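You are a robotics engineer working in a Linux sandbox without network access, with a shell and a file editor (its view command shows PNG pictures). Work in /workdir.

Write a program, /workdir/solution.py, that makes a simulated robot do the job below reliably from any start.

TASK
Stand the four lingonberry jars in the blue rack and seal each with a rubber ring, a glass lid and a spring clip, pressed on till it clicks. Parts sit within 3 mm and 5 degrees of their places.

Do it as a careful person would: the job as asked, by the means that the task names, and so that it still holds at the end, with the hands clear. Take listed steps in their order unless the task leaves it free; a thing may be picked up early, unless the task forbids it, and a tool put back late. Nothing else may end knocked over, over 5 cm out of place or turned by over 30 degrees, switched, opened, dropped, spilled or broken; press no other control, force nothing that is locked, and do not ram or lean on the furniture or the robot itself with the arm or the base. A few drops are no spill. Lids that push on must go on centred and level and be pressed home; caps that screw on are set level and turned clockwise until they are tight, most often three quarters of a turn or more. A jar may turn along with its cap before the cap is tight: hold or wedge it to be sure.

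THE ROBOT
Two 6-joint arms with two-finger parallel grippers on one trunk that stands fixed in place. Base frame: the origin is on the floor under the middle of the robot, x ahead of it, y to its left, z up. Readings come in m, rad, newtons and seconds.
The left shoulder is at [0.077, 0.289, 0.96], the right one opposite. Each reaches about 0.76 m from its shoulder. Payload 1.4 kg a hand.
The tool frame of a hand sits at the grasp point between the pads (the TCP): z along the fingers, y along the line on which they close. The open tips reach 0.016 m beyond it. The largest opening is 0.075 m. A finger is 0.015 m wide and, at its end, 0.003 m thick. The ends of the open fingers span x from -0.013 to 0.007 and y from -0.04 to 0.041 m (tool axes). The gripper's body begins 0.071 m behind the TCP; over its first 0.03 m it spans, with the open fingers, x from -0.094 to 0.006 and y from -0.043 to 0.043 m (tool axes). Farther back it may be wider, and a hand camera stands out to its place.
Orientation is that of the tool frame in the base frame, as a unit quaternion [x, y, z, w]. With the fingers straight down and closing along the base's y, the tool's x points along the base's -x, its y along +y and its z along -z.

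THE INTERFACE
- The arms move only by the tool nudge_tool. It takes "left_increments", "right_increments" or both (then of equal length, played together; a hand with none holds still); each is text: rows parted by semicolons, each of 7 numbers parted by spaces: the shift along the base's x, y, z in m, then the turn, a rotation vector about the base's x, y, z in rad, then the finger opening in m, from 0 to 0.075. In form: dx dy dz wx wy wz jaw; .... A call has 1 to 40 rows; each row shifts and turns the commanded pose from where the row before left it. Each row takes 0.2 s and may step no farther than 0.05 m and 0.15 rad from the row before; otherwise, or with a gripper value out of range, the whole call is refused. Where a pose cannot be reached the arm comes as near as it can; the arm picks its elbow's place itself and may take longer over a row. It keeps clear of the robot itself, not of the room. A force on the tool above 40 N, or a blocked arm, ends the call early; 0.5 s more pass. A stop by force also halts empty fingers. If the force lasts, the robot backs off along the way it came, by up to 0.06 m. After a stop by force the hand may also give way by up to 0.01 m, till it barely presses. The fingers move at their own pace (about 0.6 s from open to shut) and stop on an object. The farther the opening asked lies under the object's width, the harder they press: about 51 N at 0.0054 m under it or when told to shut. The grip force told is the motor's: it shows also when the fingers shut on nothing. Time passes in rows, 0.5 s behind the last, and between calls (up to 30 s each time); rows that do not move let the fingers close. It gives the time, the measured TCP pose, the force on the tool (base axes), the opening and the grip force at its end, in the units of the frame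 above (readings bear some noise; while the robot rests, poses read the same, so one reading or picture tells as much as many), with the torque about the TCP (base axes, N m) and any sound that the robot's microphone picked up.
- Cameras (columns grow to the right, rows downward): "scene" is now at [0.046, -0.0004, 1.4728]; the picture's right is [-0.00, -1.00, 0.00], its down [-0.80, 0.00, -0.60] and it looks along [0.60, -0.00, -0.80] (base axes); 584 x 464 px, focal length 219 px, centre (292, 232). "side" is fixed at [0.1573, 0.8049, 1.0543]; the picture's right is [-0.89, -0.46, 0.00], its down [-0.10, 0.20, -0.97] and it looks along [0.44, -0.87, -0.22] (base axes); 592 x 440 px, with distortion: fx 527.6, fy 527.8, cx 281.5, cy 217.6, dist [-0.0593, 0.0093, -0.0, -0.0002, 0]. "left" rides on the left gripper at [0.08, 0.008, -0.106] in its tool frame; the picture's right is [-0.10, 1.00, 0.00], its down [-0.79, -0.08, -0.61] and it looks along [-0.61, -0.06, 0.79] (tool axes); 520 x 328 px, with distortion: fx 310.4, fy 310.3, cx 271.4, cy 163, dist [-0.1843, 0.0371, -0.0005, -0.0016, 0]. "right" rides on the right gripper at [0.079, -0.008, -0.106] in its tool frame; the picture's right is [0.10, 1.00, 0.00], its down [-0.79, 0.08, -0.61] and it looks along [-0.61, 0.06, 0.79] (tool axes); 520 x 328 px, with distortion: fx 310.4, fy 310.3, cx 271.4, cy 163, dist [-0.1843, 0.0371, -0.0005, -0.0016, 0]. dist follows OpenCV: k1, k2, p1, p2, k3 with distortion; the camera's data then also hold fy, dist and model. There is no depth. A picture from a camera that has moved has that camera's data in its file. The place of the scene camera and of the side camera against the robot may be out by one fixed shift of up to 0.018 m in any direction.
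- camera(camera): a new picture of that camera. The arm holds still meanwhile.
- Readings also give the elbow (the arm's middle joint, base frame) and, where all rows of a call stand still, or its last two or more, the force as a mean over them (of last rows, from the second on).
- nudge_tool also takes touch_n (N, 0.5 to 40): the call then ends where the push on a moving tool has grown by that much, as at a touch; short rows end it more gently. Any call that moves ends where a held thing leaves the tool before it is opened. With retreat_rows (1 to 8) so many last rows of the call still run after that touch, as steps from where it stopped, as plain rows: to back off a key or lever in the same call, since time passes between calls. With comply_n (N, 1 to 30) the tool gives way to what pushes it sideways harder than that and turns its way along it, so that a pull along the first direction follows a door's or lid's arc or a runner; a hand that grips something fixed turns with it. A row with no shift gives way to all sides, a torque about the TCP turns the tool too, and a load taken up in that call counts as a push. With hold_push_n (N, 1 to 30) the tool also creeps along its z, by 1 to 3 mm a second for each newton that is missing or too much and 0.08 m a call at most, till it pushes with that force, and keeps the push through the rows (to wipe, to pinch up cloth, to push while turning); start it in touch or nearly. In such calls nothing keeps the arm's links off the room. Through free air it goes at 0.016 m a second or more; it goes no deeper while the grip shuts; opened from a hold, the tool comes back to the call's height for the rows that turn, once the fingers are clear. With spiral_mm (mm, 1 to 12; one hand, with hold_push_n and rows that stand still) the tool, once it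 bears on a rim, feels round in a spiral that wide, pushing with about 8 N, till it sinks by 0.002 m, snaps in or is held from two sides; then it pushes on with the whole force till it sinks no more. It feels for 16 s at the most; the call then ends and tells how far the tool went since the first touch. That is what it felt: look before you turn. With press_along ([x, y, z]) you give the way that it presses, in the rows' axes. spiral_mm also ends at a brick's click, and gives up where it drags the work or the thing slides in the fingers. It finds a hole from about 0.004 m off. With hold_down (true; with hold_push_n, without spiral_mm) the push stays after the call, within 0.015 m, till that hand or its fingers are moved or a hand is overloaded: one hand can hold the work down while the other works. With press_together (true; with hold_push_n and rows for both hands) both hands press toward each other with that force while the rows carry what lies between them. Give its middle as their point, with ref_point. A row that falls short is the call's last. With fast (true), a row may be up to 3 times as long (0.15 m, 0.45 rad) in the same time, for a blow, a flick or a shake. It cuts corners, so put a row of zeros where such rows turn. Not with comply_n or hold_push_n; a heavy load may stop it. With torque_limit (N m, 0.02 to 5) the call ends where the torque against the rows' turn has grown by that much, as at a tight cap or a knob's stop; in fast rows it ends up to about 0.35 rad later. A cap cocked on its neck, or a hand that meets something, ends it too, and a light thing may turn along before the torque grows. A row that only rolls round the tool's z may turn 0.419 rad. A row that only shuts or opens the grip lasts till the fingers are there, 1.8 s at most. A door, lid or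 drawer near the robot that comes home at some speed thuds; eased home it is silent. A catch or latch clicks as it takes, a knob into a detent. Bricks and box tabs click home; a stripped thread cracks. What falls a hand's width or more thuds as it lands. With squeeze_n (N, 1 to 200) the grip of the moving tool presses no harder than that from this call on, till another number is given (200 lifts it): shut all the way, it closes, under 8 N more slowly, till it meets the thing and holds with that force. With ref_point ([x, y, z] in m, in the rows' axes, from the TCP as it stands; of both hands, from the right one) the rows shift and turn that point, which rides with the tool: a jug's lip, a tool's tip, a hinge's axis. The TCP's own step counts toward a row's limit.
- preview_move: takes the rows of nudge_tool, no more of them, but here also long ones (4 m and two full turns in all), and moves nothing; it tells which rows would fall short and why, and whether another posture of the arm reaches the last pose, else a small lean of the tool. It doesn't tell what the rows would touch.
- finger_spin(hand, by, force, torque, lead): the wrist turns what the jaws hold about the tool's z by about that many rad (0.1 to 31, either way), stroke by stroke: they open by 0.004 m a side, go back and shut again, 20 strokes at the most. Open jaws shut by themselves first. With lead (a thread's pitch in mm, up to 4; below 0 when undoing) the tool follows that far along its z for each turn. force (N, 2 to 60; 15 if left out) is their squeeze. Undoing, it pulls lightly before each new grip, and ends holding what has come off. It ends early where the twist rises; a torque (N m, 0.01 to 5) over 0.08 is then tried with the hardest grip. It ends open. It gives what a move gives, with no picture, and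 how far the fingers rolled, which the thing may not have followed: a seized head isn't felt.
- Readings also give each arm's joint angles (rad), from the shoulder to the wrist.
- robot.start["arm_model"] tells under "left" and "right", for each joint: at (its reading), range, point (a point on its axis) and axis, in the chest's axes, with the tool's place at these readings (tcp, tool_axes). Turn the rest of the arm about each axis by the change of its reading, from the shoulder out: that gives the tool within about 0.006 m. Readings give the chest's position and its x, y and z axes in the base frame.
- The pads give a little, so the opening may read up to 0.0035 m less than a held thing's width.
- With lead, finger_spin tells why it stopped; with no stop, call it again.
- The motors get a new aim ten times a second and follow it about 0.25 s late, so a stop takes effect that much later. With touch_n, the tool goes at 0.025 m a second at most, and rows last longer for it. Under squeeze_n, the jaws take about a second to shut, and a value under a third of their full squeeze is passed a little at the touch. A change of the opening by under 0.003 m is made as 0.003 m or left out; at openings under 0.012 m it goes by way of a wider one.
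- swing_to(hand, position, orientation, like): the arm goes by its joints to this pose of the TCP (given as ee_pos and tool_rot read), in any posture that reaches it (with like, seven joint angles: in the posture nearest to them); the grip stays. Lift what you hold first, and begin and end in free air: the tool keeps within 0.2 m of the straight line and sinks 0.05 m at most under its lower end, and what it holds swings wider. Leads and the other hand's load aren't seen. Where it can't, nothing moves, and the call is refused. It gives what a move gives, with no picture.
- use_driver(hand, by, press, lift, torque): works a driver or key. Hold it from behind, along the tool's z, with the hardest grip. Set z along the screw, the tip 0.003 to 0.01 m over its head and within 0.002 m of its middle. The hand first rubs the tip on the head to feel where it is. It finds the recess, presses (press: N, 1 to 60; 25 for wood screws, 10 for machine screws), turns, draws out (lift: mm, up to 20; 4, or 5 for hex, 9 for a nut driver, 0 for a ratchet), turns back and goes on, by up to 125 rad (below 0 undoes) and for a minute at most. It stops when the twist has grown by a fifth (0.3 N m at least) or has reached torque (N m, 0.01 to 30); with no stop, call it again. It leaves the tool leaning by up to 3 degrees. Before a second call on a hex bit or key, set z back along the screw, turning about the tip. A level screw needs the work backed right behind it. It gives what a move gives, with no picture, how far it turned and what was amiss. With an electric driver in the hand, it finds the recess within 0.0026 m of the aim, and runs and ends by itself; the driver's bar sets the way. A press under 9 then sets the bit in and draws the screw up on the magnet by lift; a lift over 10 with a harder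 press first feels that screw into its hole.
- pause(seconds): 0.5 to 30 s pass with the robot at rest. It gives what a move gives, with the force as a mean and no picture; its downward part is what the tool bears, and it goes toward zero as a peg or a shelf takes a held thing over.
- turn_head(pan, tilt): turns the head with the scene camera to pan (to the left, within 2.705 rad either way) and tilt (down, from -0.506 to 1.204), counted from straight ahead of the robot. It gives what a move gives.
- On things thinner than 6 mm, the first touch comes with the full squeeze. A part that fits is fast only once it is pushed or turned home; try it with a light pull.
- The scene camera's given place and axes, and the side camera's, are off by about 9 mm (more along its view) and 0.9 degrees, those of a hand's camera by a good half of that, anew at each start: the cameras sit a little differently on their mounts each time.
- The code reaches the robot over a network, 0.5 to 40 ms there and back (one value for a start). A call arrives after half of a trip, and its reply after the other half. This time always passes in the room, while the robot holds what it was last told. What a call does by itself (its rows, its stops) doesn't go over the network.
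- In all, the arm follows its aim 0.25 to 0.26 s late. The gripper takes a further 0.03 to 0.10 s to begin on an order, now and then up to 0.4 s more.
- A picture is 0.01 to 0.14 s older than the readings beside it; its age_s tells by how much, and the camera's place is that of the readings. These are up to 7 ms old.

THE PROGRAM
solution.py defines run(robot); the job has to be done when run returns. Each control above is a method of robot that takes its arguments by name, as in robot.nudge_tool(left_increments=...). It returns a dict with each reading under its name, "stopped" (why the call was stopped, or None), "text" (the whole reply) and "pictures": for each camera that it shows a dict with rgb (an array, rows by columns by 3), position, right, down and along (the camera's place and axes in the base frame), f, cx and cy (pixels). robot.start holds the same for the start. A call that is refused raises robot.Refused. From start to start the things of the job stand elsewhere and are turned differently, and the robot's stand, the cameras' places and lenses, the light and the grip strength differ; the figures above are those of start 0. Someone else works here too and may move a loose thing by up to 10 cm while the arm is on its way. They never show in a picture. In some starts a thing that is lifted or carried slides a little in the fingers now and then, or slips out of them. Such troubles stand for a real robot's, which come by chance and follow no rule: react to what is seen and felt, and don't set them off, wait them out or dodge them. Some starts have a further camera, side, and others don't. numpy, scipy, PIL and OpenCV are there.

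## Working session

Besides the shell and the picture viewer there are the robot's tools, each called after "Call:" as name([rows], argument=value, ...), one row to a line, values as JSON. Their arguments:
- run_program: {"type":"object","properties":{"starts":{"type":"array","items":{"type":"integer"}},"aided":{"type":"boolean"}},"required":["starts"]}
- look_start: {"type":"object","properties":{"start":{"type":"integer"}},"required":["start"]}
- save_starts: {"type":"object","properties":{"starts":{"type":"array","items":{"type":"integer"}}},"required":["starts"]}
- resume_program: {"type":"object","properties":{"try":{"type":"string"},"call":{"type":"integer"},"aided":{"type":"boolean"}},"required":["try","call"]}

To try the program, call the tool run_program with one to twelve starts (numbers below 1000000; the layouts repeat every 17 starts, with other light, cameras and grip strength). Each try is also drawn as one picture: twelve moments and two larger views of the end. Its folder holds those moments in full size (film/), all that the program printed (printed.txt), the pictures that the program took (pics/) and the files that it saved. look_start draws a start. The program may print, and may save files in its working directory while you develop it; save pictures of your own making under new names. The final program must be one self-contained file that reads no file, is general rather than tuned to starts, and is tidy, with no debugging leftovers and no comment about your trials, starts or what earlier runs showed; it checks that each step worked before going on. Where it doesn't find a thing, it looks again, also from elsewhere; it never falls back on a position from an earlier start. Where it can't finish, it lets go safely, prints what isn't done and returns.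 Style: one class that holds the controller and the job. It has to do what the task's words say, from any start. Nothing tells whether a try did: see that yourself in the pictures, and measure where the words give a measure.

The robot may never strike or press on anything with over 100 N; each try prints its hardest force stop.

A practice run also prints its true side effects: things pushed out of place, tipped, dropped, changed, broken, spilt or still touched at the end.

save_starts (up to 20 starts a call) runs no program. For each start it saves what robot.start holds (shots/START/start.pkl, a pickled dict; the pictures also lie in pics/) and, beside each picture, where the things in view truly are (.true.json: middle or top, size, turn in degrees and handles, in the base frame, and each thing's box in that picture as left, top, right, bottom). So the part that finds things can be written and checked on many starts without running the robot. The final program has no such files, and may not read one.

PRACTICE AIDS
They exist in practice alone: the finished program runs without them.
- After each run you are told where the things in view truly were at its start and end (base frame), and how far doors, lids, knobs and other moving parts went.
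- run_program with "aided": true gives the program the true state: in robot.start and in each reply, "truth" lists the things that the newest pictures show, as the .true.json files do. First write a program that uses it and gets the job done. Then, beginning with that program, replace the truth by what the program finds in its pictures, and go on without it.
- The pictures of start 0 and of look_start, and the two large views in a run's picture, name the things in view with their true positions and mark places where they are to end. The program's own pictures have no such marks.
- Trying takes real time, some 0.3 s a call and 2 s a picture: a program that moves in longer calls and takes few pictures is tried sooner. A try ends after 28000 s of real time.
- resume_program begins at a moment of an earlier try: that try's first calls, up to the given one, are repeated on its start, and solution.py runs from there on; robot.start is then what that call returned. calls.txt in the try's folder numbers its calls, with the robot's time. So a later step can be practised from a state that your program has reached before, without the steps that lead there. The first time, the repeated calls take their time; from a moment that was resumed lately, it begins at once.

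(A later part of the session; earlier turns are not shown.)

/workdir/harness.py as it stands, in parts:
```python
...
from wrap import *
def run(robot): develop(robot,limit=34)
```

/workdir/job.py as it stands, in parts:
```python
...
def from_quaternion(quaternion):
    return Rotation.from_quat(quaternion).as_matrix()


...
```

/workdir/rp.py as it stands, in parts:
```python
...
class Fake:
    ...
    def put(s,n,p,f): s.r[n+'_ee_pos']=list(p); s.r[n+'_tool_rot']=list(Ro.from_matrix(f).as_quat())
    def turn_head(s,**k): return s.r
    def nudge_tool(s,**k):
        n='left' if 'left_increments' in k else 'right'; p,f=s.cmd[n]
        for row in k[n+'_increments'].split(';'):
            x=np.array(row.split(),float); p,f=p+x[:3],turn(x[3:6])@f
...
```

```bash
cd /workdir && tail -n 3 /tmp/rp5.txt; tail -n 3 /tmp/rp6.txt; head -c 2500 runs/090_start4005/out.txt; cat src/c_arm.py
```

```text
[0 0s] Traceback (most recent call last):
  File "/workdir/wrap.py", line 97, in develop
    b.attempt(b.work); b.finish()
    ~~~~~~~~~^^^^^^^^
  File "/workdir/job.py", line 2038, in attempt
    step(*arguments)
    ~~~~^^^^^^^^^^^^
  File "/workdir/job.py", line 2094, in work
    self.prepare()
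    ~~~~~~~~~~~~^^
  File "/workdir/job.py", line 2068, in prepare
    self.park(arm)
    ~~~~~~~~~^^^^^
  File "/workdir/job.py", line 1040, in park
    arm.parked = arm.parked or self.travel(arm, position, hand_frame(bearing(arm.side, position), 0))
                               ~~~~~~~~~~~^^^^^^^^^^^^^^^^^^^^^^^^^^^^^^^^^^^^^^^^^^^^^^^^^^^^^^^^^^^
  File "/workdir/job.py", line 1034, in travel
    done = self.send(arm, [q + arm.bias for q in path])
  File "/workdir/wrap.py", line 39, in send
    ok=super().send(arm,*a,**k)
  File "/workdir/job.py", line 946, in send
    self.anchor(arm)
    ~~~~~~~~~~~^^^^^
  File "/workdir/job.py", line 940, in anchor
    self.reading = self.robot.swing_to(hand=arm.name, position=position, orientation=orientation, like=like)
                   ^^^^^^^^^^^^^^^^^^^
  File "/workdir/wrap.py", line 12, in __getattr__
    f=getattr(s._r,name)
AttributeError: 'Fake' object has no attribute 'swing_to'

[0 0s] stacks [0, 0, 0, 0]
[0 0s] real 0


# ---------------------------------------------------------------- the controller and the job

class Preserver:
    def __init__(self, robot):
        self.robot = robot
        self.reading = robot.start
        self.heard = ""
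        self.stage = None
        self.rack = None
        self.rack_sightings = []
        self.things = []
        self.pegs = []
        self.vacated = []
        self.unseen = np.zeros(SPOTS.shape[:2])
        self.surveys = 0
        self.wells = [Record(place=place, stack=[], failures=0) for place in well_places()]
        self.arms = [self.make_arm("left", 1), self.make_arm("right", -1)]

    def make_arm(self, name, side):
        arm = Record(name=name, side=side, flaws=np.zeros(15), bias=np.zeros(6), jaw=OPEN, load=None, parked=False,
                     anchored=False)
        position, frame = arm.command = arm.aim = self.measured(arm)
        view = arm.blank = make_view(self.robot.start["pictures"][name])
        arm.mount = (view.origin - position) @ frame, frame.T @ view.axes
        return arm

    # ------------------------------------------------------------ moving

    def measured(self, arm):
        return np.array(self.reading[arm.name + "_ee_pos"]), from_quaternion(self.reading[arm.name + "_tool_rot"])

    def joints(self, arm):
        return inverse(arm.side, *self.measured(arm))[0]

    def pose(self, arm):
        """Where the tool truly is, as far as the arm's flaws are known."""
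        return true_pose(arm.side, self.joints(arm), arm.flaws)

    def opening(self, arm):
        return self.reading[arm.name + "_gripper_width"]

    def motor_angles(self, arm, position, frame):
        q = inverse(arm.side, position - arm.flaws[12:], frame)[0]
        return q - joint_errors(arm.side, q, arm.flaws)

    def slack(self, arm, position, frame):
        """How far, in about rad, a pose lies within the arm's reach; below zero it lies outside."""
        q, stretch = inverse(arm.side, position - arm.flaws[12:], frame)
        q = q - joint_errors(arm.side, q, arm.flaws)
        return min(np.min(q - JOINT_LOW) - 0.04, np.min(JOINT_HIGH - q) - 0.04, 7 * (stretch - 0.007))

    def anchor(self, arm):
        """Rows count from the commanded pose, which no reading tells and which shifts where the arm falls short of it.
        So it is set anew, to where the arm stands, after each stop and each long move."""
        position, orientation = self.reading[arm.name + "_ee_pos"], self.reading[arm.name + "_tool_rot"]
        like = self.reading[arm.name + "_joint angles"]
        with suppress(self.robot.Refused):
            self.reading = self.robot.swing_to(hand=arm.name, position=position, orientation=orientation, like=like)
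            arm.command, arm.anchored = (np.array(position), from_quaternion(orientation)), not self.reading["stopped"]

    def send(self, arm, targets, jaws=None, **options):
        """Plays one row for each set of motor angles. Tells whether all of them ran."""
        if not arm.anchored:
            self.anchor(arm)
        rows, arm.parked = [], False
        position, frame = arm.command
        for q, jaw in zip(targets, jaws or [arm.jaw] * len(targets)):
            new_position, new_frame = forward(arm.side, q)
            step = np.r_[new_position - position, turn_between(frame, new_frame)]
            parts = int(max(np.linalg.norm(step[:3]) / 0.049, np.linalg.norm(step[3:]) / 0.148)) + 1
            rows += [" ".join(f"{value:.6f}" for value in (*step / parts, jaw))] * parts
            position, frame, arm.jaw = new_position, new_frame, jaw
        for first in range(0, len(rows), 40):
            options[arm.name + "_increments"] = ";".join(rows[first:first + 40])
            self.reading = self.robot.nudge_tool(**options)
            self.heard += "".join(line for line in self.reading["text"].splitlines() if line.startswith("heard"))
            if self.reading["stopped"] or "out of reach" in self.reading["text"]:
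                arm.command, arm.aim, arm.anchored = self.measured(arm), self.pose(arm), False
                return False
        arm.command = position, frame
        return True

    def grip(self, arm, jaw, force=200):
        return self.send(arm, [inverse(arm.side, *arm.command)[0]], [jaw], squeeze_n=force)

    def line(self, arm, position, frame, step):
        """Motor angles along the straight line from the present aim to a new one."""
        start, start_frame = arm.aim
        rotation = turn_between(start_frame, frame)
        count = int(max(np.linalg.norm(position - start) / step, np.linalg.norm(rotation) / 0.08)) + 1
        arm.aim = position, frame
        return [self.motor_angles(arm, start + (position - start) * share, turn(rotation * share) @ start_frame)
                for share in np.arange(1, count + 1) / count]

    def glide(self, arm, position, frame=None, step=0.005, fade=FADE):
        """A precise straight move. A small dither keeps the joints from sticking, and fades out at the end."""
        path = self.line(arm, position, arm.aim[1] if frame is None else frame, step)
        shake, sizes = dither(arm.side, path[-1]), (1.15,) * len(path) + fade + (0,)
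        path += path[-1:] * (len(sizes) - len(path))
        return self.send(arm, [q + arm.bias + shake * size * (-1) ** i for i, (q, size) in enumerate(zip(path, sizes))])

    def pushed(self, arm, path):
        """The path from the present reading, with each moving joint led by its dead band."""
        lead = np.abs(dither(arm.side, path[0])) * np.clip((path[-1] - path[0]) / 0.002, -1, 1)
        return [q + arm.bias + 0.8 * lead for q in path[1:]]

    def slide(self, arm, shift, step=0.015):
        """A smooth straight move without dither."""
        start = self.motor_angles(arm, *arm.aim)
        return self.send(arm, self.pushed(arm, [start] + self.line(arm, arm.aim[0] + shift, arm.aim[1], step)))

    def sweep(self, arm, poses):
        """Motor angles through these poses, even in the joints and short enough for one row each."""
        corners = [self.motor_angles(arm, *pose) for pose in poses]
        path = []
        for first, second in zip(corners, corners[1:]):
            (start, start_frame), (end, end_frame) = forward(arm.side, first), forward(arm.side, second)
            turned = max(np.linalg.norm(turn_between(start_frame, end_frame)), np.abs(second - first).max())
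            count = int(max(np.linalg.norm(end - start) / 0.035, turned / 0.13)) + 1
            path += [first + (second - first) * i / count for i in range(1, count + 1)]
        return path

    def raised(self, arm, pose, height):
        """The pose lifted to at least this height, and drawn toward the arm's own circle as far as needed."""
        position, frame = pose
        position = flat(position) + UP * max(position[2], height)
        outward = unit(flat(position - shoulder(arm.side)))
        inward = outward * np.sign(apart(position, shoulder(arm.side)) - 0.3)
        for back in np.arange(0, 0.15, 0.01):
            if self.slack(arm, position - inward * back, frame) > 0:
                return position - inward * back, frame
        return pose

    def travel(self, arm, position, frame):
        """A quick move through free air, as low as the things on the table allow."""
        start, goal = arm.aim, (position, frame)
        obstacles = self.obstacles()
        wanted = min([0.025] + [self.room(arm, *pose, obstacles) - 0.002 for pose in (start, goal)])
        options = []
        for height in np.arange(min(start[0][2], position[2]), 1.01, 0.015).tolist() + [1.01]:
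            corners = [start, self.raised(arm, start, height), self.raised(arm, goal, height), goal]
            path = self.sweep(arm, corners)
            poses = [true_pose(arm.side, q, arm.flaws) for q in path]
            room = min(self.room(arm, *pose, obstacles)
                       - min(0.025, wanted + 0.5 * min(apart(pose[0], start[0]), apart(pose[0], position)))
                       for pose in poses)
            options.append((room, path))
            if room >= 0:
                break
        arm.aim = goal
        path = max(options, key=lambda option: option[0])[1]
        done = self.send(arm, [q + arm.bias for q in path])
        arm.anchored = False
        return done

    def park(self, arm):
        position = np.array([0.27, 0.46 * arm.side, 0.99])
        arm.parked = arm.parked or self.travel(arm, position, hand_frame(bearing(arm.side, position), 0))

    def make_way(self, arm):
        """Parks the other arm."""
        self.park(self.arms[arm.side > 0])

    def holds(self, arm):
        if arm.load is None:
            return False
        narrowest, widest = PARTS[arm.load.thing.kind].widths
        return 0.91 * narrowest < self.opening(arm) < widest

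    def check(self, arm, done=True):
        """Gives up the present move if the load is gone or the arm was stopped."""
        if arm.load and not self.holds(arm):
            raise RuntimeError(f"the {arm.load.thing.kind} is not in the hand")
        if not done:
            raise RuntimeError(f"the arm was stopped: {self.reading['stopped'] or 'out of reach'}")

    def steady(self, arm, position, frame, tolerance=0.001):
        """Glides to a pose in free air until the readings agree with it. What is left between them is made up for in
        later moves."""
        for _ in range(3):
            self.check(arm, self.glide(arm, position, frame, 0.008))
            lag = self.motor_angles(arm, position, frame) - self.joints(arm)
            arm.bias = np.clip(arm.bias + 0.8 * lag, -0.03, 0.03)
            error = np.linalg.norm((self.pose(arm)[0] - position) * (1, 1, 0.6))
            if error < tolerance:
                return
        if error > 0.008:
            arm.bias, arm.anchored = np.zeros(6), False
            raise RuntimeError("the arm doesn't get to where it is sent")

    def rise(self, arm, height, step):
        """Lifts the hand straight up, drawing it in where the arm would not reach."""
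        self.check(arm, self.slide(arm, UP * 0.02, min(step, 0.012)))
        position = self.raised(arm, arm.aim, arm.aim[0][2] + height - 0.02)[0]
        self.check(arm, self.slide(arm, position - arm.aim[0], step))

    # ------------------------------------------------------------ room for the hand

    def obstacles(self, *without):
        """Upright cylinders (x, y, radius, top) for the hand to keep clear of, save these things and their pegs."""
        found = [(*shoulder(arm.side)[:2], 0.065, 1.05) for arm in self.arms]
        if self.rack and all(apart(thing.position, self.rack.position) > PLATE_RADIUS for thing in without):
            found.append((*self.rack.position[:2], PLATE_RADIUS, PLATE + 0.034))
        found += [(*peg[:2], 0.024, ON_PUCK + 0.005) for peg in self.pegs
                  if not any(is_on_peg(thing) and apart(thing.position, peg) < 0.03 for thing in without)]
        without += tuple(arm.load.thing for arm in self.arms if arm.load)
        for thing in self.things:
            if not any(thing is other for other in without):
                points = points_of(thing)
                middle = points.mean(0)
                found.append((*middle[:2], np.linalg.norm((points - middle)[:, :2], axis=1).max(), points[:, 2].max()))
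        return np.array(found)

    def room(self, arm, position, frame, obstacles, opening=None):
        """The least gap to the obstacles, the boards and the robot's base plate: of the hand as it is, with its load,
        or of the bare hand at a given opening."""
        points = [HAND] + finger_points(arm.jaw if opening is None else opening)
        if arm.load and opening is None:
            points.append(arm.load.position + BODY[arm.load.thing.kind] @ arm.load.frame.T)
        points = position + np.vstack(points) @ frame.T
        beside = np.linalg.norm(points[:, None, :2] - obstacles[:, :2], axis=2) - obstacles[:, 2]
        gaps = np.maximum(beside, points[:, 2:] - obstacles[:, 3])
        return min(gaps.min(), np.maximum(points[:, 0] - BASE_FRONT, points[:, 2] - BASE_TOP).min(),
                   points[:len(HAND), 2].min() - BOARD)

    # ------------------------------------------------------------ looking

    def picture(self, arm):
        """A picture of the hand's camera, placed in the room by the arm's true pose."""
        view = make_view(self.robot.camera(camera=arm.name)["pictures"][arm.name])
        view.joints, view.opening = self.joints(arm), self.opening(arm)
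        return self.placed(arm, view)

    def placed(self, arm, view):
        position, frame = view.tool = true_pose(arm.side, view.joints, arm.flaws)
        view.origin, view.axes = position + frame @ arm.mount[0], frame @ arm.mount[1]
        view.hidden = np.zeros_like(view.hidden)
        for points in finger_points(view.opening) + [PALM]:
            paint(view.hidden, view, position + points @ frame.T)
        view.hidden = cv2.dilate(view.hidden, np.ones((9, 9), np.uint8))
        return view

    def masked(self, arm, view, things=()):
        """The picture without the robot's base plate, the hand's load and these things."""
        rows, columns = view.hidden.shape
        grid = np.dstack(np.meshgrid(np.arange(4, columns, 8), np.arange(4, rows, 8)))
        plate = on_level(view, grid, min(BASE_TOP - 0.03, view.origin[2]))[..., 0] < BASE_FRONT
        hidden = cv2.resize(plate.astype(np.uint8), (columns, rows), interpolation=cv2.INTER_NEAREST)
        for thing in things:
            paint(hidden, view, points_of(thing))
        for piece in PIECES[arm.load.thing.kind] if arm.load else ():
            paint(hidden, view, view.tool[0] + (arm.load.position + piece @ arm.load.frame.T) @ view.tool[1].T)
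        return changed(view, hidden=view.hidden | cv2.dilate(hidden, np.ones((5, 5), np.uint8)))

    def toward(self, arm, view, place):
        """The picture without the load and the things that stand between the camera and a place."""
        return self.masked(arm, view, [thing for thing in self.things if apart(thing.position, place) > 0.045
                                       and apart(thing.position, view.origin) < apart(place, view.origin)
                                       and not (arm.load and thing is arm.load.thing)])

    def look_near(self, arm, position, frame, points):
        """Takes a picture of some points from near a pose and turned like it, so that the arm's errors are the same."""
        obstacles, options = self.obstacles(), []
        for shift in product((0, 0.04), (0, -0.04, 0.04, -0.075, 0.075), (-0.065, -0.1, -0.135), (0, 0.035)):
            look = self.raised(arm, (position + frame @ shift[:3] + UP * shift[3], frame), 0)
            if self.slack(arm, *look) > 0:
                view = self.placed(arm, changed(arm.blank, joints=self.motor_angles(arm, *look), opening=arm.jaw))
                view = self.toward(arm, view, points.mean(0))
                shown = in_sight(view, project(view, points)).mean()
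                options.append((8 * np.linalg.norm(look[0] - position) - 2.5 * shown
                                - 100 * min(self.room(arm, *look, obstacles), 0.022), look))
        if not options:
            raise RuntimeError("there is no place to look from")
        look = min(options, key=lambda option: option[0])[1]
        self.check(arm, self.travel(arm, *look))
        self.steady(arm, *look, np.inf)
        return self.picture(arm)

    def vantage(self, arm, target, distance, yaw, lean):
        """The pose from which the target shows above the fingertips in the hand's picture."""
        frame = hand_frame(bearing(arm.side, target) + yaw, lean)
        origin, axes = arm.mount
        return target - frame @ (origin + distance * unit(axes[:, 2] - 0.22 * axes[:, 1])), frame

    def look_at(self, arm, target, distance, yaw=0.0, lean=0.0, lowest=0.86):
        """Takes a picture of a place, from as near to the wished yaw and lean as the arm can get."""
        self.make_way(arm)
        options = []
        obstacles = self.obstacles()
        for more_yaw in np.arange(-90, 91, 15) * DEG:
            for more_lean in np.arange(-30, 41, 5) * DEG:
                for farther in (0, 0.03, 0.06, 0.1):
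                    position, frame = self.vantage(arm, target, distance + farther, yaw + more_yaw, lean + more_lean)
                    cost = abs(more_yaw) + 2 * abs(more_lean) + 8 * farther
                    if position[2] >= lowest and self.slack(arm, position, frame) > 0:
                        options.append((cost, position, frame))
        for _, position, frame in sorted(options, key=lambda option: option[0]):
            eye = position + frame @ arm.mount[0]
            edge = eye[0] + (target[0] - 0.05 - eye[0]) * max(eye[2] - BASE_TOP, 0) / (eye[2] - target[2])
            if edge > BASE_FRONT and self.room(arm, position, frame, obstacles) > 0.03:
                self.travel(arm, position, frame)
                self.grip(arm, arm.jaw)
                return self.picture(arm)
        return None

    # ------------------------------------------------------------ calibration

    def find_fingers(self, arm, views):
        """Finds how the camera truly sits on the hand, from where the open fingers show."""
        view = changed(views[0], rgb=np.max([view.rgb for view in views], 0), origin=arm.mount[0], axes=arm.mount[1],
                       hidden=np.zeros_like(views[0].hidden))
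        found = align([view], finger_outline(OPEN), np.zeros(3), np.eye(3), [0.008] * 6,
                      (40, 30, 20, 14, 8, 5, 3, 2, 2))
        if found.fit > 0.6:
            arm.mount = (view.origin - found.position) @ found.frame, found.frame.T @ view.axes
        return found.fit > 0.6

    def calibrate(self):
        """Fits both arms' flaws, and the rack's place, to all sightings of the rack."""
        def rack_pose(x):
            return np.array([x[30], x[31], PLATE]), turn(UP * x[32])

        def residual(x):
            rack, rack_frame = rack_pose(x)
            errors = []
            for arm, q, offset, relative in self.rack_sightings:
                position, frame = true_pose(arm.side, q, x[:15] if arm.side > 0 else x[15:30])
                camera = frame @ arm.mount[1]
                seen = turn(UP * round(turn_between(camera @ relative, rack_frame)[2] / (np.pi / 2)) * np.pi / 2)
                seen = seen @ camera @ relative
                errors += [(position + frame @ arm.mount[0] + camera @ offset - rack) / MM,
                           np.cross(rack_frame.T, seen.T).sum(0) / 2 / 0.004]
            return np.concatenate(errors)

        spread = np.r_[np.tile([0.03] * 6 + [0.05] * 6 + [0.005] * 3, 2), 1, 1, 1]
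        x = np.r_[self.arms[0].flaws, self.arms[1].flaws, self.rack.position[:2], yaw_of(self.rack.frame)]
        for scale in (30, 5, 1, 1):
            x = solve(residual, x, spread, scale, 1)
        self.rack.position, self.rack.frame = rack_pose(x)
        for arm, flaws in zip(self.arms, (x[:15], x[15:30])):
            aim = self.motor_angles(arm, *arm.aim)
            arm.flaws = flaws
            arm.aim = true_pose(arm.side, aim, flaws)

    def learn_arm(self, arm):
        """Looks at the rack from several postures to learn how far the arm truly lies from its readings."""
        fingers_found, views, count = False, [], 0
        postures = [(0, 0, 0.33), (45, -10, 0.3), (-45, 10, 0.3), (0, 25, 0.33), (0, -15, 0.3), (20, 10, 0.36),
                    (-20, 0, 0.36), (30, -15, 0.4), (-30, 15, 0.4), (60, 10, 0.33), (-60, -10, 0.33)]
        for yaw, lean, distance in postures:
            view = self.look_at(arm, self.rack.position, distance, yaw * DEG, lean * DEG, 0.88 if count else 0.92)
            if view is None:
                continue
            views.append(view)
            if len(views) <= 3 or not fingers_found:
                fingers_found = self.find_fingers(arm, views)
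            found = find_rack(self.placed(arm, view), self.rack.position)
            if found:
                if not self.rack_sightings:
                    self.rack.frame = turn(UP * yaw_of(found.frame))
                self.rack_sightings.append((arm, view.joints, (found.position - view.origin) @ view.axes,
                                            view.axes.T @ found.frame))
                self.calibrate()
                count += 1
            if count >= 4 and fingers_found:
                return
        if count < 2 or not fingers_found:
            raise RuntimeError(f"the {arm.name} hand's camera doesn't show the rack and the fingers well enough")

    def spot_rack(self):
        """Finds the rack's rough place with the head's camera."""
        for pan, tilt in ((0, 1.05), (0.3, 1.2), (-0.3, 1.2), (0, 0.85)):
            self.reading = self.robot.turn_head(pan=pan, tilt=tilt)
            middle = blue_disc(make_view(self.robot.camera(camera="scene")["pictures"]["scene"]), X * 0.4, 0.45)
            if middle is not None:
                self.rack = Record(position=middle, frame=np.eye(3))
                return
        raise RuntimeError("the rack can't be seen")
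```

```bash
cd /workdir && python3 - <<'E'
s=open('rp.py').read()
s=s.replace("    def turn_head(s,**k): return s.r\n","    def turn_head(s,**k): return s.r\n    def swing_to(s,hand,position,orientation,like):\n        s.cmd[hand]=np.array(position),from_quaternion(orientation); return s.r\n")
open('rp.py','w').write(s)
E
(timeout 560 python3 rp.py 090_start4005 > /tmp/rp5.txt 2>&1 & timeout 560 python3 rp.py 090_start4006 > /tmp/rp6.txt 2>&1; wait); tail -n 3 /tmp/rp5.txt; tail -n 3 /tmp/rp6.txt; wc -l runs/090_start400[56]/out.txt; awk '{t=$2+0} t>=160 && t<=256' runs/090_start4006/out.txt | cut -c1-170 | head -60
```

```text
  229 runs/090_start4005/out.txt
   53 runs/090_start4006/out.txt
  282 total
[127 160s]  jar ('(-0.1 0.5 -1.0)', 0.68)
[127 160s]  EXAMINE jar seated tilt 0.0 0.76 (0.0 0.0 -0.2) truth None
[127 160s] === step 3 jar known 2 plan 0.9s left [0.248 0.376 0.752] tilt 1.4 cost 0.5 lean 5 yaw 22 side 0
[132 167s]   off path 167 0.039
[133 167s]  seen [0.2457 0.372  0.7497] tilt 0.4 score 0.75 None
[137 169s]  again (0.8 0.2 0.0)
[138 169s]  in err (0.0 0.0 0.0)
[142 175s]  load (2.5 0.3 64.3) d (-0.0 0.3 1.3) pitch 1.1 roll -0.4 score 0.70/0.63 w 0.0580
[145 179s]   off path 179 0.123
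[146 179s]  load (2.5 0.3 64.3) d (0.1 0.0 0.3) pitch 1.5 roll -0.5 score 0.77/0.76 w 0.0580
[146 179s]  rack ('(1.3 -1.8 0.6)', 0.93, 122)
[150 185s]  load (2.5 0.3 64.3) d (-0.1 0.0 0.4) pitch 1.3 roll -0.5 score 0.79/0.77 w 0.0580
[150 185s]  rack ('(1.0 2.0 3.0)', 0.89, 81)
[152 185s]  lower True load off seat (0.0 -0.0 -5.0)
[157 194s]   off path 194 0.035
[158 194s]  jar None
[158 194s]  EXAMINE jar missing tilt 0.0 0.75 (0.0 -0.0 2.7) truth None
[161 202s]   off path 202 0.137
[165 207s]   off path 207 0.077
[166 207s]  jar None
[166 207s]  EXAMINE jar missing tilt 0.0 0.75 (0.1 0.1 2.7) truth None
[171 215s] DIVERGED /workdir/runs/090_start4006/pics/215_left.png
[171 215s] LIMIT
[171 215s] stacks [1, 0, 1, 0]
[171 215s] real 37
```

```bash
cd /workdir && cat harness.py; sed -n '/^PARTS/,/^}/p' job.py; sed "s#develop(robot,limit=34)#develop(robot,limit=4)#" harness.py > solution.py; awk '{t=$2+0} t>=499 && t<=548' runs/090_start4005/out.txt | cut -c1-170 | head -40; tail -n 5 runs/090_start4005/out.txt | cut -c1-150
```

```text
import os; os.environ['OMP_NUM_THREADS']=os.environ['OPENBLAS_NUM_THREADS']='1'
import sys; sys.path.insert(0,'/workdir')
from wrap import *
def run(robot): develop(robot,limit=34)
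PARTS = {"jar": Record(seat=0.7475, top=0.061, tips=0.047, hover=0.028, caught=0.0065, approach=OPEN,
                       widths=(0.054, 0.062), sides=(0,), rolls=(-14, -7, 0, 7, 14), force=25, sure=0.5, shown=0.38),
         "ring": Record(seat=0.812, top=0.002, tips=-0.005, hover=0.024, caught=0.0, approach=0.018,
                        widths=(0.002, 0.011), sides=(-1, 1), rolls=(-14, 0, 14), force=200, sure=0.62, shown=0.7),
         "lid": Record(seat=0.8145, top=0.011, tips=-0.001, hover=0.02, caught=0.005, approach=OPEN,
                       widths=(0.053, 0.059), sides=(0,), rolls=(0,), force=20, sure=0.62, shown=0.55),
         "clip": Record(seat=0.8045, top=0.026, tips=0.030, hover=0.036, caught=0.0105, approach=0.05,
                        widths=(0.01, 0.018), sides=(0,), rolls=(0,), force=15, sure=0.54, shown=0.46)}
NECK_TOP = 0.8205

# How far the rack may be expected to shift and turn from a guessed pose.
UPRIGHT = [0.01, 0.01, 0.0005, 0.003, 0.003, 0.1]

# A move that costs more than this is not made.
AWKWARD = 60

# A ring: the radius of its wall's middle, the opening that just pinches it, and how it hangs when it is off its seat.
WALL, RING_PINCH, HANG_SHIFT, HANG = 0.025, 0.0568, 0.009, 31 * DEG


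# ---------------------------------------------------------------- geometry

def turn(vector):
    """The rotation matrix of a rotation vector."""
    return cv2.Rodrigues(np.asarray(vector, float))[0]


def turn_between(first, second):
    """The rotation vector, in base axes, that takes one orientation to another."""
    return cv2.Rodrigues(second @ first.T)[0].ravel()


def yaw_of(frame):
    return turn_between(np.eye(3), frame)[2]


def from_quaternion(quaternion):
    return Rotation.from_quat(quaternion).as_matrix()


def unit(vectors):
    return vectors / (np.linalg.norm(vectors, axis=-1, keepdims=True) + 1e-12)


def flat(vector):
    return np.array([vector[0], vector[1], 0.0])


def apart(first, second):
    """The horizontal distance between two points."""
    return np.hypot(first[0] - second[0], first[1] - second[1])


def angle_between(first, second):
    return np.arccos(np.clip(first @ second, -1, 1))


def tilt_to(axis):
    """The smallest rotation that takes the vertical to this axis."""
    return turn(unit(np.cross(UP, axis)) * angle_between(UP, axis))


def circle(count, radius=1.0, height=0.0):
    angles = np.arange(count) * 2 * np.pi / count
    return np.stack([radius * np.cos(angles), radius * np.sin(angles), np.full(count, height)], 1)


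def hand_frame(yaw, lean):
    """Fingers down, leaning by `lean` toward the direction `yaw`, with the camera behind them."""
    return turn(UP * yaw) @ turn(-Y * lean) @ FINGERS_DOWN


def across(yaw):
    """The direction in which the fingers close at this yaw."""
    return np.array([-np.sin(yaw), np.cos(yaw), 0.0])


def grasp_pose(tips, position, axis, yaw, lean, side=0):
    """The tool pose that holds a part with its axis through the middle of the pads or, with a side, by its wall there.
    A wall that slopes across the fingers is met half way."""
    hand, pad = hand_frame(yaw, lean), PAD_END if side else PAD
    tilt = tilt_to(unit(axis - 0.5 * abs(side) * (axis @ across(yaw)) * across(yaw)))
    height = tips + np.max((pad - FINGER[5:7]) @ hand[2])
    return position + side * WALL * tilt_to(axis) @ across(yaw) + tilt @ (UP * height - hand @ pad), tilt @ hand


def tips_height(position, frame):
    return position[2] + np.min(FINGER[5:7] @ frame[2])


def solve(residual, x, spread, scale, rounds=2):
    """Robust Gauss-Newton fit of x, which is expected within `spread` of zero."""
    for _ in range(rounds):
        errors = residual(x)
        slopes = np.stack([(residual(x + 0.01 * step) - errors) / 0.01 for step in np.diag(spread)], 1)
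        weights = 1 / (scale ** 2 + errors ** 2)
        normal = slopes.T @ (slopes * weights[:, None]) + np.eye(len(x))
        x = x - spread * np.linalg.solve(normal, slopes.T @ (weights * errors) + x / spread)
    return x


# ---------------------------------------------------------------- kinematics (side: +1 left, -1 right)

def shoulder(side):
    return np.array([0.06, 0.3 * side, 0.96])


def bearing(side, point):
    offset = point - shoulder(side)
    return np.arctan2(offset[1], offset[0])


def chain(side, q):
    """The places of shoulder, elbow, wrist and hand, and the tool's orientation."""
    slope = q[1] + q[2] - np.pi / 2
    pitch = slope + q[3] - np.pi / 2
    swing = turn(UP * -side * q[0])
    links = [(0.02, 0, 0), (UPPER_ARM * np.sin(q[1]), 0, UPPER_ARM * np.cos(q[1])),
             (FOREARM * np.cos(FOREARM_BEND - slope), 0, FOREARM * np.sin(FOREARM_BEND - slope)),
             (-WRIST * np.sin(pitch), 0, -WRIST * np.cos(pitch))]
    frame = swing @ turn(Y * pitch) @ turn(X * side * (q[4] - np.pi / 2)) @ turn(UP * side * q[5]) @ FINGERS_DOWN
    return shoulder(side) + np.cumsum(links, 0) @ swing.T, frame


def forward(side, q):
    places, frame = chain(side, q)
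    return places[3] + frame @ WRIST_TO_TCP, frame


def inverse(side, position, frame):
    """The joint angles for a tool pose, and how much farther the elbow could stretch."""
    hand = position - frame @ WRIST_TO_TCP - shoulder(side)
    swing = np.arctan2(hand[1], hand[0])
    local = turn(UP * -swing) @ frame @ FINGERS_DOWN
    pitch = np.arctan2(local[0, 2], local[2, 2])
    out = np.hypot(hand[0], hand[1]) + WRIST * np.sin(pitch) - 0.02
    high = hand[2] + WRIST * np.cos(pitch)
    span = np.hypot(out, high)
    cosine = (span ** 2 + UPPER_ARM ** 2 - FOREARM ** 2) / (2 * span * UPPER_ARM)
    upper = np.arctan2(high, out) + np.arccos(np.clip(cosine, -1, 1))
    slope = FOREARM_BEND - np.arctan2(high - UPPER_ARM * np.sin(upper), out - UPPER_ARM * np.cos(upper))
    q = [-side * swing, np.pi / 2 - upper, slope + upper, np.pi / 2 + pitch - slope,
         np.pi / 2 - side * np.arcsin(np.clip(local[1, 2], -1, 1)), side * np.arctan2(local[1, 0], local[1, 1])]
    return np.array(q), UPPER_ARM + FOREARM - span


def weight_torques(side, q):
    """Roughly what each joint bears of the arm's own weight, in units of 10 N m."""
    places, frame = chain(side, q)
    swing = turn(UP * -side * q[0])
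    pitch = q[1] + q[2] + q[3] - np.pi
    axes = np.array([UP, *[swing[:, 1]] * 3, side * swing @ turn(Y * pitch)[:, 0], -side * frame[:, 2]])
    centres = np.array([places[:2].mean(0), places[1:3].mean(0), places[3], places[3] + 0.06 * frame[:, 2]])
    borne = np.array([1.3, 1.0, 0.45, 0.9]) * (np.arange(6)[:, None] <= np.array([1, 2, 3, 5]))
    levers = borne @ centres - borne.sum(1)[:, None] * places[[0, 0, 1, 2, 3, 3]]
    return 0.981 * (levers[:, 0] * axes[:, 1] - levers[:, 1] * axes[:, 0])


def joint_errors(side, q, flaws):
    """How far the links lie from the motors' readings. flaws: six offsets, six compliances, the base's shift."""
    return flaws[:6] + flaws[6:12] * weight_torques(side, q)


def true_pose(side, q, flaws):
    position, frame = forward(side, q + joint_errors(side, q, flaws))
    return position + flaws[12:], frame


def pad_moves(side, q):
    """How the middle of the pads moves with each joint."""
    places = [position + frame @ PAD for position, frame in (forward(side, q + step) for step in 1e-4 * np.eye(7, 6))]
    return (np.array(places[:6]) - places[6]) / 1e-4


def dither(side, q):
    """A joint step that breaks every joint's friction while the pads nearly stay where they are."""
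    moves = pad_moves(side, q)
    step = DEAD_BAND.copy()
    step[1] += 0.035 * max(np.linalg.norm(moves[0]) - 0.3, 0)
    step[4] *= -np.sign(moves[0] @ moves[4])
    step[3] *= -np.sign(moves[3] @ (step[1:3] @ moves[1:3]))
    return step


# ---------------------------------------------------------------- pictures

def make_view(picture):
    return Record(rgb=np.asarray(picture["rgb"], np.float32), origin=np.array(picture["position"], float),
                  axes=np.array([picture["right"], picture["down"], picture["along"]], float).T,
                  focal=np.array([picture["f"], picture.get("fy", picture["f"])]),
                  centre=np.array([picture["cx"], picture["cy"]], float),
                  lens=np.array(picture.get("dist", np.zeros(5)), float),
                  hidden=np.zeros(np.shape(picture["rgb"])[:2], np.uint8))


def changed(record, **fields):
    return Record(**{**vars(record), **fields})


def project(view, points):
    local = (points - view.origin) @ view.axes
    x, y = np.moveaxis(local[..., :2] / np.maximum(local[..., 2:], 0.01), -1, 0)
    k1, k2, p1, p2, k3 = view.lens
    r2 = np.minimum(x * x + y * y, 2.5)
    radial = 1 + r2 * (k1 + r2 * (k2 + r2 * k3))
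    bent = [x * radial + 2 * p1 * x * y + p2 * (r2 + 2 * x * x), y * radial + p1 * (r2 + 2 * y * y) + 2 * p2 * x * y]
    return np.stack(bent, -1) * view.focal + view.centre


def on_level(view, pixels, height):
    """Where the rays through these pixels meet a horizontal plane."""
    pixels = np.asarray(pixels, float)
    plain = cv2.undistortPointsIter(((pixels - view.centre) / view.focal).reshape(-1, 1, 2), np.eye(3), view.lens,
                                    None, None, (cv2.TERM_CRITERIA_COUNT, 20, 0)).reshape(pixels.shape)
    rays = np.concatenate([plain, np.ones_like(plain[..., :1])], -1) @ view.axes.T
    return view.origin + rays * (height - view.origin[2]) / np.minimum(rays[..., 2:], -0.01)


def sample(image, pixels):
    grid = np.clip(pixels, -9, 9999).reshape(-1, pixels.shape[-2], 2).astype(np.float32)
    values = cv2.remap(image, grid, None, cv2.INTER_LINEAR, borderMode=cv2.BORDER_REPLICATE)
    return values.reshape(pixels.shape[:-1] + image.shape[2:])


def in_sight(view, pixels):
    rows, columns = view.hidden.shape
    inside = (pixels.min(-1) > 3) & (pixels[..., 0] < columns - 4) & (pixels[..., 1] < rows - 4)
    return inside & (sample(view.hidden, pixels) == 0)


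def paint(mask, view, points):
    """Fills the outline of a convex body."""
    pixels = np.clip(project(view, points), -4000, 4000).round().astype(np.int32)
    cv2.fillConvexPoly(mask, cv2.convexHull(pixels), 255)


def find_edges(view, pixels, normals, reach, tone):
    """Looks along each normal for the place where `tone` falls most (without one: where the colour changes most).
    Gives how far along it lies, and how strong it is."""
    steps = np.arange(-reach - 4, reach + 4.1, 0.5)
    across = normals[:, ::-1] * (-1, 1)
    lines = pixels[:, None] + normals[:, None] * steps[:, None]
    colours = sum(sample(view.rgb, lines + across[:, None] * shift) for shift in (-1, 0, 1)) / 3
    if tone is None:
        levels = np.log(colours + 15)
        falls = np.linalg.norm(levels[:, 5:-11] - levels[:, 11:-5], axis=2)
    else:
        levels = tone(colours)
        falls = levels[:, 4:-12] - levels[:, 12:-4]
    each = np.arange(len(pixels))
    best = np.argmax(falls * (1 - 0.3 * (steps[8:-8] / reach) ** 2), 1)
    near = best[:, None] + np.arange(4, 13)
    change = unit(colours[each, best + 4] - colours[each, best + 12])
    slopes = np.einsum("ntc,nc->nt", colours[each[:, None], near - 1] - colours[each[:, None], near + 1], change)
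    weights = np.maximum(slopes - 0.5 * slopes.max(1, keepdims=True), 0) + 1e-9
    offsets = (weights * steps[near]).sum(1) / weights.sum(1)
    return offsets, falls[each, best] * in_sight(view, pixels + normals * offsets[:, None])


def trace(view, outline, position, frame, reach):
    """Finds a body's edges near where they should be. `outline(eye)` gives, in the body's own frame, curves as
    (points, tangents, tone, least strength); a curve runs anticlockwise round its inside as the eye sees it."""
    found = []
    for points, tangents, tone, least in outline((view.origin - position) @ frame):
        pixels = project(view, position + points @ frame.T)
        along = unit(project(view, position + (points + 1e-4 * unit(tangents)) @ frame.T) - pixels)
        normals = along[:, ::-1] * (-1, 1)
        seen = in_sight(view, pixels) if len(points) else np.zeros(0, bool)
        if seen.any():
            offsets, strength = find_edges(view, pixels[seen], normals[seen], reach, tone)
            found.append((points[seen], pixels[seen] + normals[seen] * offsets[:, None], normals[seen], offsets,
                          strength > least))
    if not found:
        return Record(points=np.zeros((0, 3)), pixels=np.zeros((0, 2)), normals=np.zeros((0, 2)), seen=0, hits=0)
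    points, pixels, normals, offsets, good = (np.concatenate(column) for column in zip(*found))
    return Record(points=points[good], pixels=pixels[good], normals=normals[good], seen=len(good),
                  hits=np.sum(good & (np.abs(offsets) < 1.2)))


def align(views, outline, position, frame, spread, reaches):
    """Moves a body from a guessed pose till its outline lies on the edges in the pictures. `spread` is how far it may
    be expected to shift and turn. Gives the pose, the count of outline points in sight, and the share that fit."""
    x = np.zeros(6)
    for reach in reaches:
        traces = [trace(view, outline, position + x[:3], turn(x[3:]) @ frame, reach) for view in views]

        def residual(x):
            moved = turn(x[3:]) @ frame
            return np.concatenate([((project(view, position + x[:3] + edges.points @ moved.T) - edges.pixels)
                                    * edges.normals).sum(1) for view, edges in zip(views, traces)])

        x = solve(residual, x, np.asarray(spread, float), max(reach / 4, 0.6))
    position, frame = position + x[:3], turn(x[3:]) @ frame
    traces = [trace(view, outline, position, frame, 2) for view in views]
    seen = sum(edges.seen for edges in traces)
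    return Record(position=position, frame=frame, seen=seen, fit=sum(edges.hits for edges in traces) / max(seen, 1))


def blobs(mask, least):
    """The pixels of each patch in a mask that has at least this area, largest first."""
    _, labels, stats, _ = cv2.connectedComponentsWithStats(mask.astype(np.uint8))
    order = [i for i in np.argsort(-stats[:, 4]) if i and stats[i, 4] >= least]
    return [np.argwhere(labels == i)[:, ::-1] for i in order]


def darkness(colours):
    return -np.log(colours.max(-1) + 15)


def blueness(colours):
    return np.log((colours[..., 2] + 12) / (colours[..., 0] + 12))


# ---------------------------------------------------------------- outlines

def finger_outline(opening):
    pieces = [(a + (b - a) * share, b - a) for a, b in zip(FINGER, FINGER[1:]) for share in (0.15, 0.38, 0.62, 0.85)]
    points, tangents = (np.array(column) for column in zip(*pieces))
    curves = [((points + Y * opening / 2) * (1, side, 1), -side * tangents * (1, side, 1), darkness, 0.3)
              for side in (-1, 1)]
    return lambda eye: curves


def finger_points(opening):
    return [(np.vstack([FINGER, FINGER_ROOT]) + Y * opening / 2) * (1, side, 1) for side in (-1, 1)]
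< truncated lines 330-1803 >
...f.put_pose(arm, seat, yaw)
            if kind == "jar":
                rims = [self.seat(each, kind) + circle(8, RIM_OUTER, 0.01)
                        for each in self.wells + [well] if not each.stack]
                lean = min(angle_between(-UP, frame[:, 2]), 10 * DEG)
                view = self.look_near(arm, position + UP * 0.03, hand_frame(yaw, lean), np.vstack(rims))
            else:
                view = self.look_near(arm, position, frame, flat(seat) + cylinder(0.029, 0.77, 0.82))
            self.see_load(arm, view)
            seat = self.sight_seat(arm, view, well)
            if seat is not None:
                return seat, yaw
            self.find_rack_again()
        raise RuntimeError(f"the place for the {kind} can't be seen")

    def lower(self, arm, position, frame, seat):
        """Brings the load down from over its seat, and tells whether it got there. Fingertips that reach below the load
        stop it that much higher. A ring is held just over the jar's neck, where the inner finger would land."""
        part = PARTS[arm.load.thing.kind]
        overhang = max(seat[2] - tips_height(position, frame), 0)
        if arm.load.thing.kind == "ring":
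            self.steady(arm, position + UP * (NECK_TOP - part.seat + overhang + 0.002), frame, 0.0007)
            return True
        self.steady(arm, position + UP * (part.hover - 0.008), frame)
        self.check(arm, self.glide(arm, position - UP * 0.005, step=0.004, fade=FADE[-2:]))
        reached = self.pose(arm)[0]
        return reached[2] - position[2] < max(part.caught, overhang + 0.003) and apart(reached, position) < 0.008

    def put(self, arm, well):
        """Sets the load on its seat and lets go. Where it is caught on the way down, or a clip doesn't click, it is
        lifted and tried a little to one side."""
        def seated():
            pose = self.put_pose(arm, seat, yaw)
            if self.room(arm, *pose, self.obstacles(*well.stack), part.approach) < -0.004:
                raise RuntimeError(f"the {thing.kind} has turned too far in the hand")
            return pose

        thing, part = arm.load.thing, PARTS[arm.load.thing.kind]
        self.heard = ""
        seat, yaw = self.find_seat(arm, well)
        position, frame = seated()
        self.check(arm, self.travel(arm, *self.raised(arm, (position, frame), position[2] + part.hover + 0.015)))
        for aside in (0 * X, 0 * X, X, -X, Y, -Y):
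            self.steady(arm, position + UP * part.hover, frame, 0.002)
            view = self.picture(arm)
            self.see_load(arm, view)
            seen = self.sight_seat(arm, view, well)
            if seen is not None and apart(seen, seat) < 0.007:
                seat = seen
            position, frame = seated()
            down = self.lower(arm, position + turn(UP * yaw) @ aside * 0.6 * min(part.caught, 0.007), frame, seat)
            if down and (thing.kind != "clip" or self.press(arm)):
                break
            self.check(arm, self.slide(arm, UP * (position[2] + part.hover - arm.aim[0][2])))
        else:
            thing.refusals += 1
            raise RuntimeError(f"the {thing.kind} doesn't go down onto its seat")
        thing.position, thing.frame = seat, levelled(self.pose(arm)[1] @ arm.load.frame)
        self.let_go(arm, part.approach)
        thing.clicked = "snap" in self.heard

    def press(self, arm):
        """Pushes straight down, each time harder, until the clip clicks or the hand slides aside, and tells whether it
        has clicked. Each joint is commanded as far beyond its angle as the push bends it, and eased off before the call
        ends, or the arm would count as blocked."""
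        start = self.pose(arm)[0]
        for force in range(12, 50, 4):
            q, ramp = self.joints(arm), list(range(4, force, 4))
            bend, shake = -pad_moves(arm.side, q)[:, 2] / STIFFNESS, dither(arm.side, q)
            pushes = ramp + [force] * 4 + ramp[::-1]
            path = [q + arm.bias + bend * push + shake * (-1) ** i for i, push in enumerate(pushes)]
            if "snap" in self.heard or apart(self.pose(arm)[0], start) > 0.008 or not self.send(arm, path):
                break
        self.send(arm, [self.joints(arm) + arm.bias])
        arm.aim = self.pose(arm)
        return "snap" in self.heard

    def let_go(self, arm, opening):
        """Opens the hand and draws it back."""
        arm.load = None
        self.grip(arm, opening)
        arm.aim = self.pose(arm)
        back = unit(UP - arm.aim[1][:, 2])
        self.slide(arm, self.raised(arm, (arm.aim[0] + back * 0.03, arm.aim[1]), 0)[0] - arm.aim[0], 0.012)
        arm.jaw = OPEN

    def set_down(self, arm, position, frame):
        """Lowers the hand from over this pose, step by step, till the table bears the load, and lets go."""
        thing = arm.load.thing
        self.check(arm, self.travel(arm, *self.raised(arm, (position, frame), position[2] + 0.04)))
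        self.steady(arm, position + UP * 0.02, frame, 0.002)
        for height in np.arange(0.008, -0.025, -0.005):
            done = self.glide(arm, position + UP * height, fade=FADE[-2:])
            if not done or self.pose(arm)[0][2] > position[2] + height + 0.004:
                break
        position, frame = self.pose(arm)
        thing.position, thing.frame = position + frame @ arm.load.position, frame @ arm.load.frame
        self.let_go(arm, PARTS[thing.kind].approach)

    def put_back(self, arm):
        """Sets the load down where it came from: level if the arm can do that, or else as it was taken."""
        self.make_way(arm)
        thing = arm.load.thing
        place = flat(middle_of(thing)) + UP * (BOARD if is_lying(thing) else thing.position[2])
        cost, yaw = self.put_cost(arm, place, self.obstacles(thing, *self.beneath(thing)))
        position, frame = self.put_pose(arm, place, yaw) if cost < AWKWARD else arm.load.grasp
        lowest = ((arm.load.position + BODY[thing.kind] @ arm.load.frame.T) @ frame[2]).min()
        self.set_down(arm, flat(position) + UP * (place[2] - lowest), frame)

    def centre(self, well, thing):
        """A ring or lid that has come down on the jar's neck drops round it when it is pinched together with the
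        flange. The fingers go down clear of both. Gives the arm that did it."""
        place, low = self.seat(well, "ring"), flat(thing.frame[:, 2])
        arm, position, frame = self.pinch_pose(self.arms, place, -0.007, unit(low), self.obstacles(thing, *well.stack))
        self.make_way(arm)
        self.reach_over(arm, position, frame, OPEN, 0.042)
        view = self.picture(arm)
        found = locate(view, thing.kind, seated_poses(thing.kind, self.seat(well, thing.kind)), 0.02)
        jar = self.sight_jar(arm, self.masked(arm, view, [found]) if thing.kind == "lid" else view, well)
        middle = jar.position if jar else found.position
        position = position + flat(middle - place)
        self.reach_in(arm, position + flat(found.position - middle) / 2)
        self.glide(arm, position, fade=FADE[-2:])
        self.grip(arm, 0, 10)
        self.let_go(arm, OPEN)
        return arm

    # ------------------------------------------------------------ the job

    def examine(self, arm, view, well, thing):
        """Finds how a part lies on its well, and gives "seated", "crooked" or "missing"."""
        kind, seat = thing.kind, self.seat(well, thing.kind)
        if kind == "jar":
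            jar = self.sight_jar(arm, view, well)
            return "seated" if jar and has_colour(view, jar) else "missing"
        view = self.toward(arm, view, seat)
        found = locate(view, kind, seated_poses(kind, seat), 0.02)
        if found.score < PARTS[kind].shown or not has_colour(view, found):
            return "missing"
        self.update(thing, found)
        tilt = tilt_of(found.frame)
        if kind == "lid":
            lid = at_rest([view], changed(found, frame=np.eye(3)), [seat[2]])
            jar = self.sight_jar(arm, self.masked(arm, view, [lid]), well)
            off = flat(lid.position - jar.position) if jar else np.zeros(3)
            thing.frame = found.frame if tilt > 13 * DEG else tilt_to(unit(UP + off))
            return "seated" if tilt < 13 * DEG and np.linalg.norm(off) < 0.0035 else "crooked"
        return "seated" if (thing.clicked if kind == "clip" else tilt < 5 * DEG) else "crooked"

    def inspect(self, arm, well, thing):
        """Checks a part that has come down on a well, and centres a crooked ring or lid. If it then sits right, it
        counts as fitted."""
        for pinches in range(5):
            state = "missing"
            if self.on_rack(arm.aim[0]):
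                view = self.look_near(arm, arm.aim[0] + 0.03 * arm.aim[1][:, 2], arm.aim[1], points_of(thing))
                state = self.examine(arm, view, well, thing)
            if state == "missing":
                self.find_rack_again()
                view = self.look_at(arm, self.seat(well, "ring"), 0.23, 0, -10 * DEG, 0.9)
                state = self.examine(arm, view, well, thing) if view else state
            if state != "crooked" or thing.kind == "clip" or pinches == 4:
                break
            arm = self.centre(well, thing)
        if state == "seated":
            thing.well, thing.position = well, self.seat(well, thing.kind)
            well.stack.append(thing)
            needed = [other for other in self.things if not other.well and not self.all_fitted(other.kind)]
            self.things = self.fitted() + needed
        if state == "missing":
            thing.position, thing.frame = self.seat(well, thing.kind), np.eye(3)
            self.lose(thing)

    def recover(self, arm):
        """Frees the hand after a move that went wrong. A part that has slipped out is looked for under the hand."""
        if self.holds(arm) and self.attempt(self.put_back, arm):
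            return
        load, place = arm.load, flat(self.pose(arm)[0])
        if load or tips_height(*self.pose(arm)) < NECK_TOP + 0.04:
            self.let_go(arm, PARTS[load.thing.kind].approach if load else arm.jaw)
        if load and apart(place, load.grasp[0]) > 0.04:
            load.thing.position, load.thing.frame = place + UP * BOARD, np.eye(3)
            if not self.on_rack(place):
                self.look_for(arm, load.thing)

    def attempt(self, step, *arguments):
        """Runs a step, and tells whether it went through."""
        try:
            step(*arguments)
            return True
        except (RuntimeError, self.robot.Refused) as trouble:
            self.report(trouble)
            return False

    def fit_one(self, move):
        """Brings one part to its well. A part that stays on another part is checked where it lies. Where a well keeps
        refusing its part, what is already on it is checked again."""
        taken = self.attempt(self.take, move)
        arm, thing, well = move.arm, move.thing, move.well
        carried = taken and bool(arm.load)
        if not taken or (carried and not self.attempt(self.put, arm, well)):
            well.failures += carried and self.holds(arm)
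            self.attempt(self.recover, arm)
        under = [each for each in self.wells if len(each.stack) == len(well.stack) and thing.position[2] > PLATE + 0.045
                 and apart(thing.position, self.seat(each, thing.kind)) < 0.025]
        if under or (carried and self.on_rack(thing.position)):
            self.attempt(self.inspect, arm, (under + [well])[0], thing)
        elif well.failures >= 2 and well.stack:
            below = well.stack.pop()
            below.well, well.failures = None, 0
            self.attempt(self.inspect, arm, well, below)

    def report(self, text):
        print(text)

    def prepare(self):
        """Finds the rack, calibrates both arms on it, and looks over the table."""
        for arm in self.arms:
            self.park(arm)
        self.spot_rack()
        for arm in self.arms:
            self.learn_arm(arm)
            self.expect(self.rack.position + Y * 0.33 * arm.side, 0.2)
        self.search(PARTS, 12)

    def fit_all(self, level, kind):
        """Gives each well that is ready for it a part of this kind."""
        self.stage, searches = kind, 2
        for _ in range(16):
            wells = [well for well in self.wells if len(well.stack) == level]
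            if not wells:
                return
            self.search([kind], 4 * (len(wells) == len(self.wells)))
            move = self.next_move(kind, wells)
            if move:
                self.fit_one(move)
            elif searches:
                searches -= 1
                self.look_again(kind)
            else:
                return

    def work(self):
        """Fits all jars, then all rings, lids and clips. A second round makes up for what the first one has left."""
        self.prepare()
        for level, kind in 2 * list(enumerate(PARTS)):
            self.fit_all(level, kind)

    def finish(self):
        """Leaves the hands empty and clear, and tells what isn't done."""
        for arm in self.arms:
            if arm.load:
                self.attempt(self.recover, arm)
            self.attempt(self.park, arm)
        for number, well in enumerate(self.wells, 1):
            lacking = list(PARTS)[len(well.stack):]
            self.report(f"Well {number}: " + (f"not done, it lacks {', '.join(lacking)}" if lacking else "jar sealed"))


def run(robot):
    preserver = Preserver(robot)
    try:
        preserver.attempt(preserver.work)
    finally:
        preserver.finish()
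[412 499s]  EXAMINE ring seated tilt 1.0 0.92 (3.8 -2.3 0.4) truth None
[412 499s] === step 10 ring known 1 plan 0.7s left [0.556 0.104 0.766] tilt 1.9 cost 0.4 lean 20 yaw -22 side 1
[418 505s]  seen [0.5608 0.0983 0.765 ] tilt 0.3 score 0.92 None
[420 505s]  in err (0.0 -0.0 0.0)
[422 505s]  pinch 0.0568 3
[431 519s]  NOT SEEN [0.5574 0.09   0.766 ] tilt 31.0 score 0.92 None
[435 523s]  NOT SEEN [0.5574 0.09   0.766 ] tilt 31.0 score 0.92 None
[439 527s]  survey {'jar': 4, 'ring': 4, 'lid': 4, 'clip': 4}
[439 527s] TROUBLE the ring is not where it was
[439 527s] === step 11 ring known 1 plan 0.8s None
[443 531s]  seen [0.474  0.1012 0.7499] tilt 0.1 score 0.67 None
[447 535s]  seen [0.5073 0.1113 0.764 ] tilt 25.4 score 0.90 None
[447 535s] === step 12 ring known 1 plan 0.9s None
[451 540s]  seen [0.4746 0.1012 0.7499] tilt 0.0 score 0.67 None
[455 544s]  seen [0.507  0.1115 0.7636] tilt 25.3 score 0.89 None
[455 544s] === step 13 ring known 1 plan 0.9s None
[455 544s] === step 14 lid known 4 plan 0.9s left [0.482 0.317 0.743] tilt 0.6 cost 2.1 lean 35 yaw -13 side 0
[459 548s]  seen [0.4796 0.3164 0.7499] tilt 0.2 score 0.57 None
[605 719s]   off path 719 0.117
[609 725s] DIVERGED /workdir/runs/090_start4005/pics/725_left.png
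[609 725s] LIMIT
[609 725s] stacks [3, 1, 4, 3]
[609 725s] real 91
```

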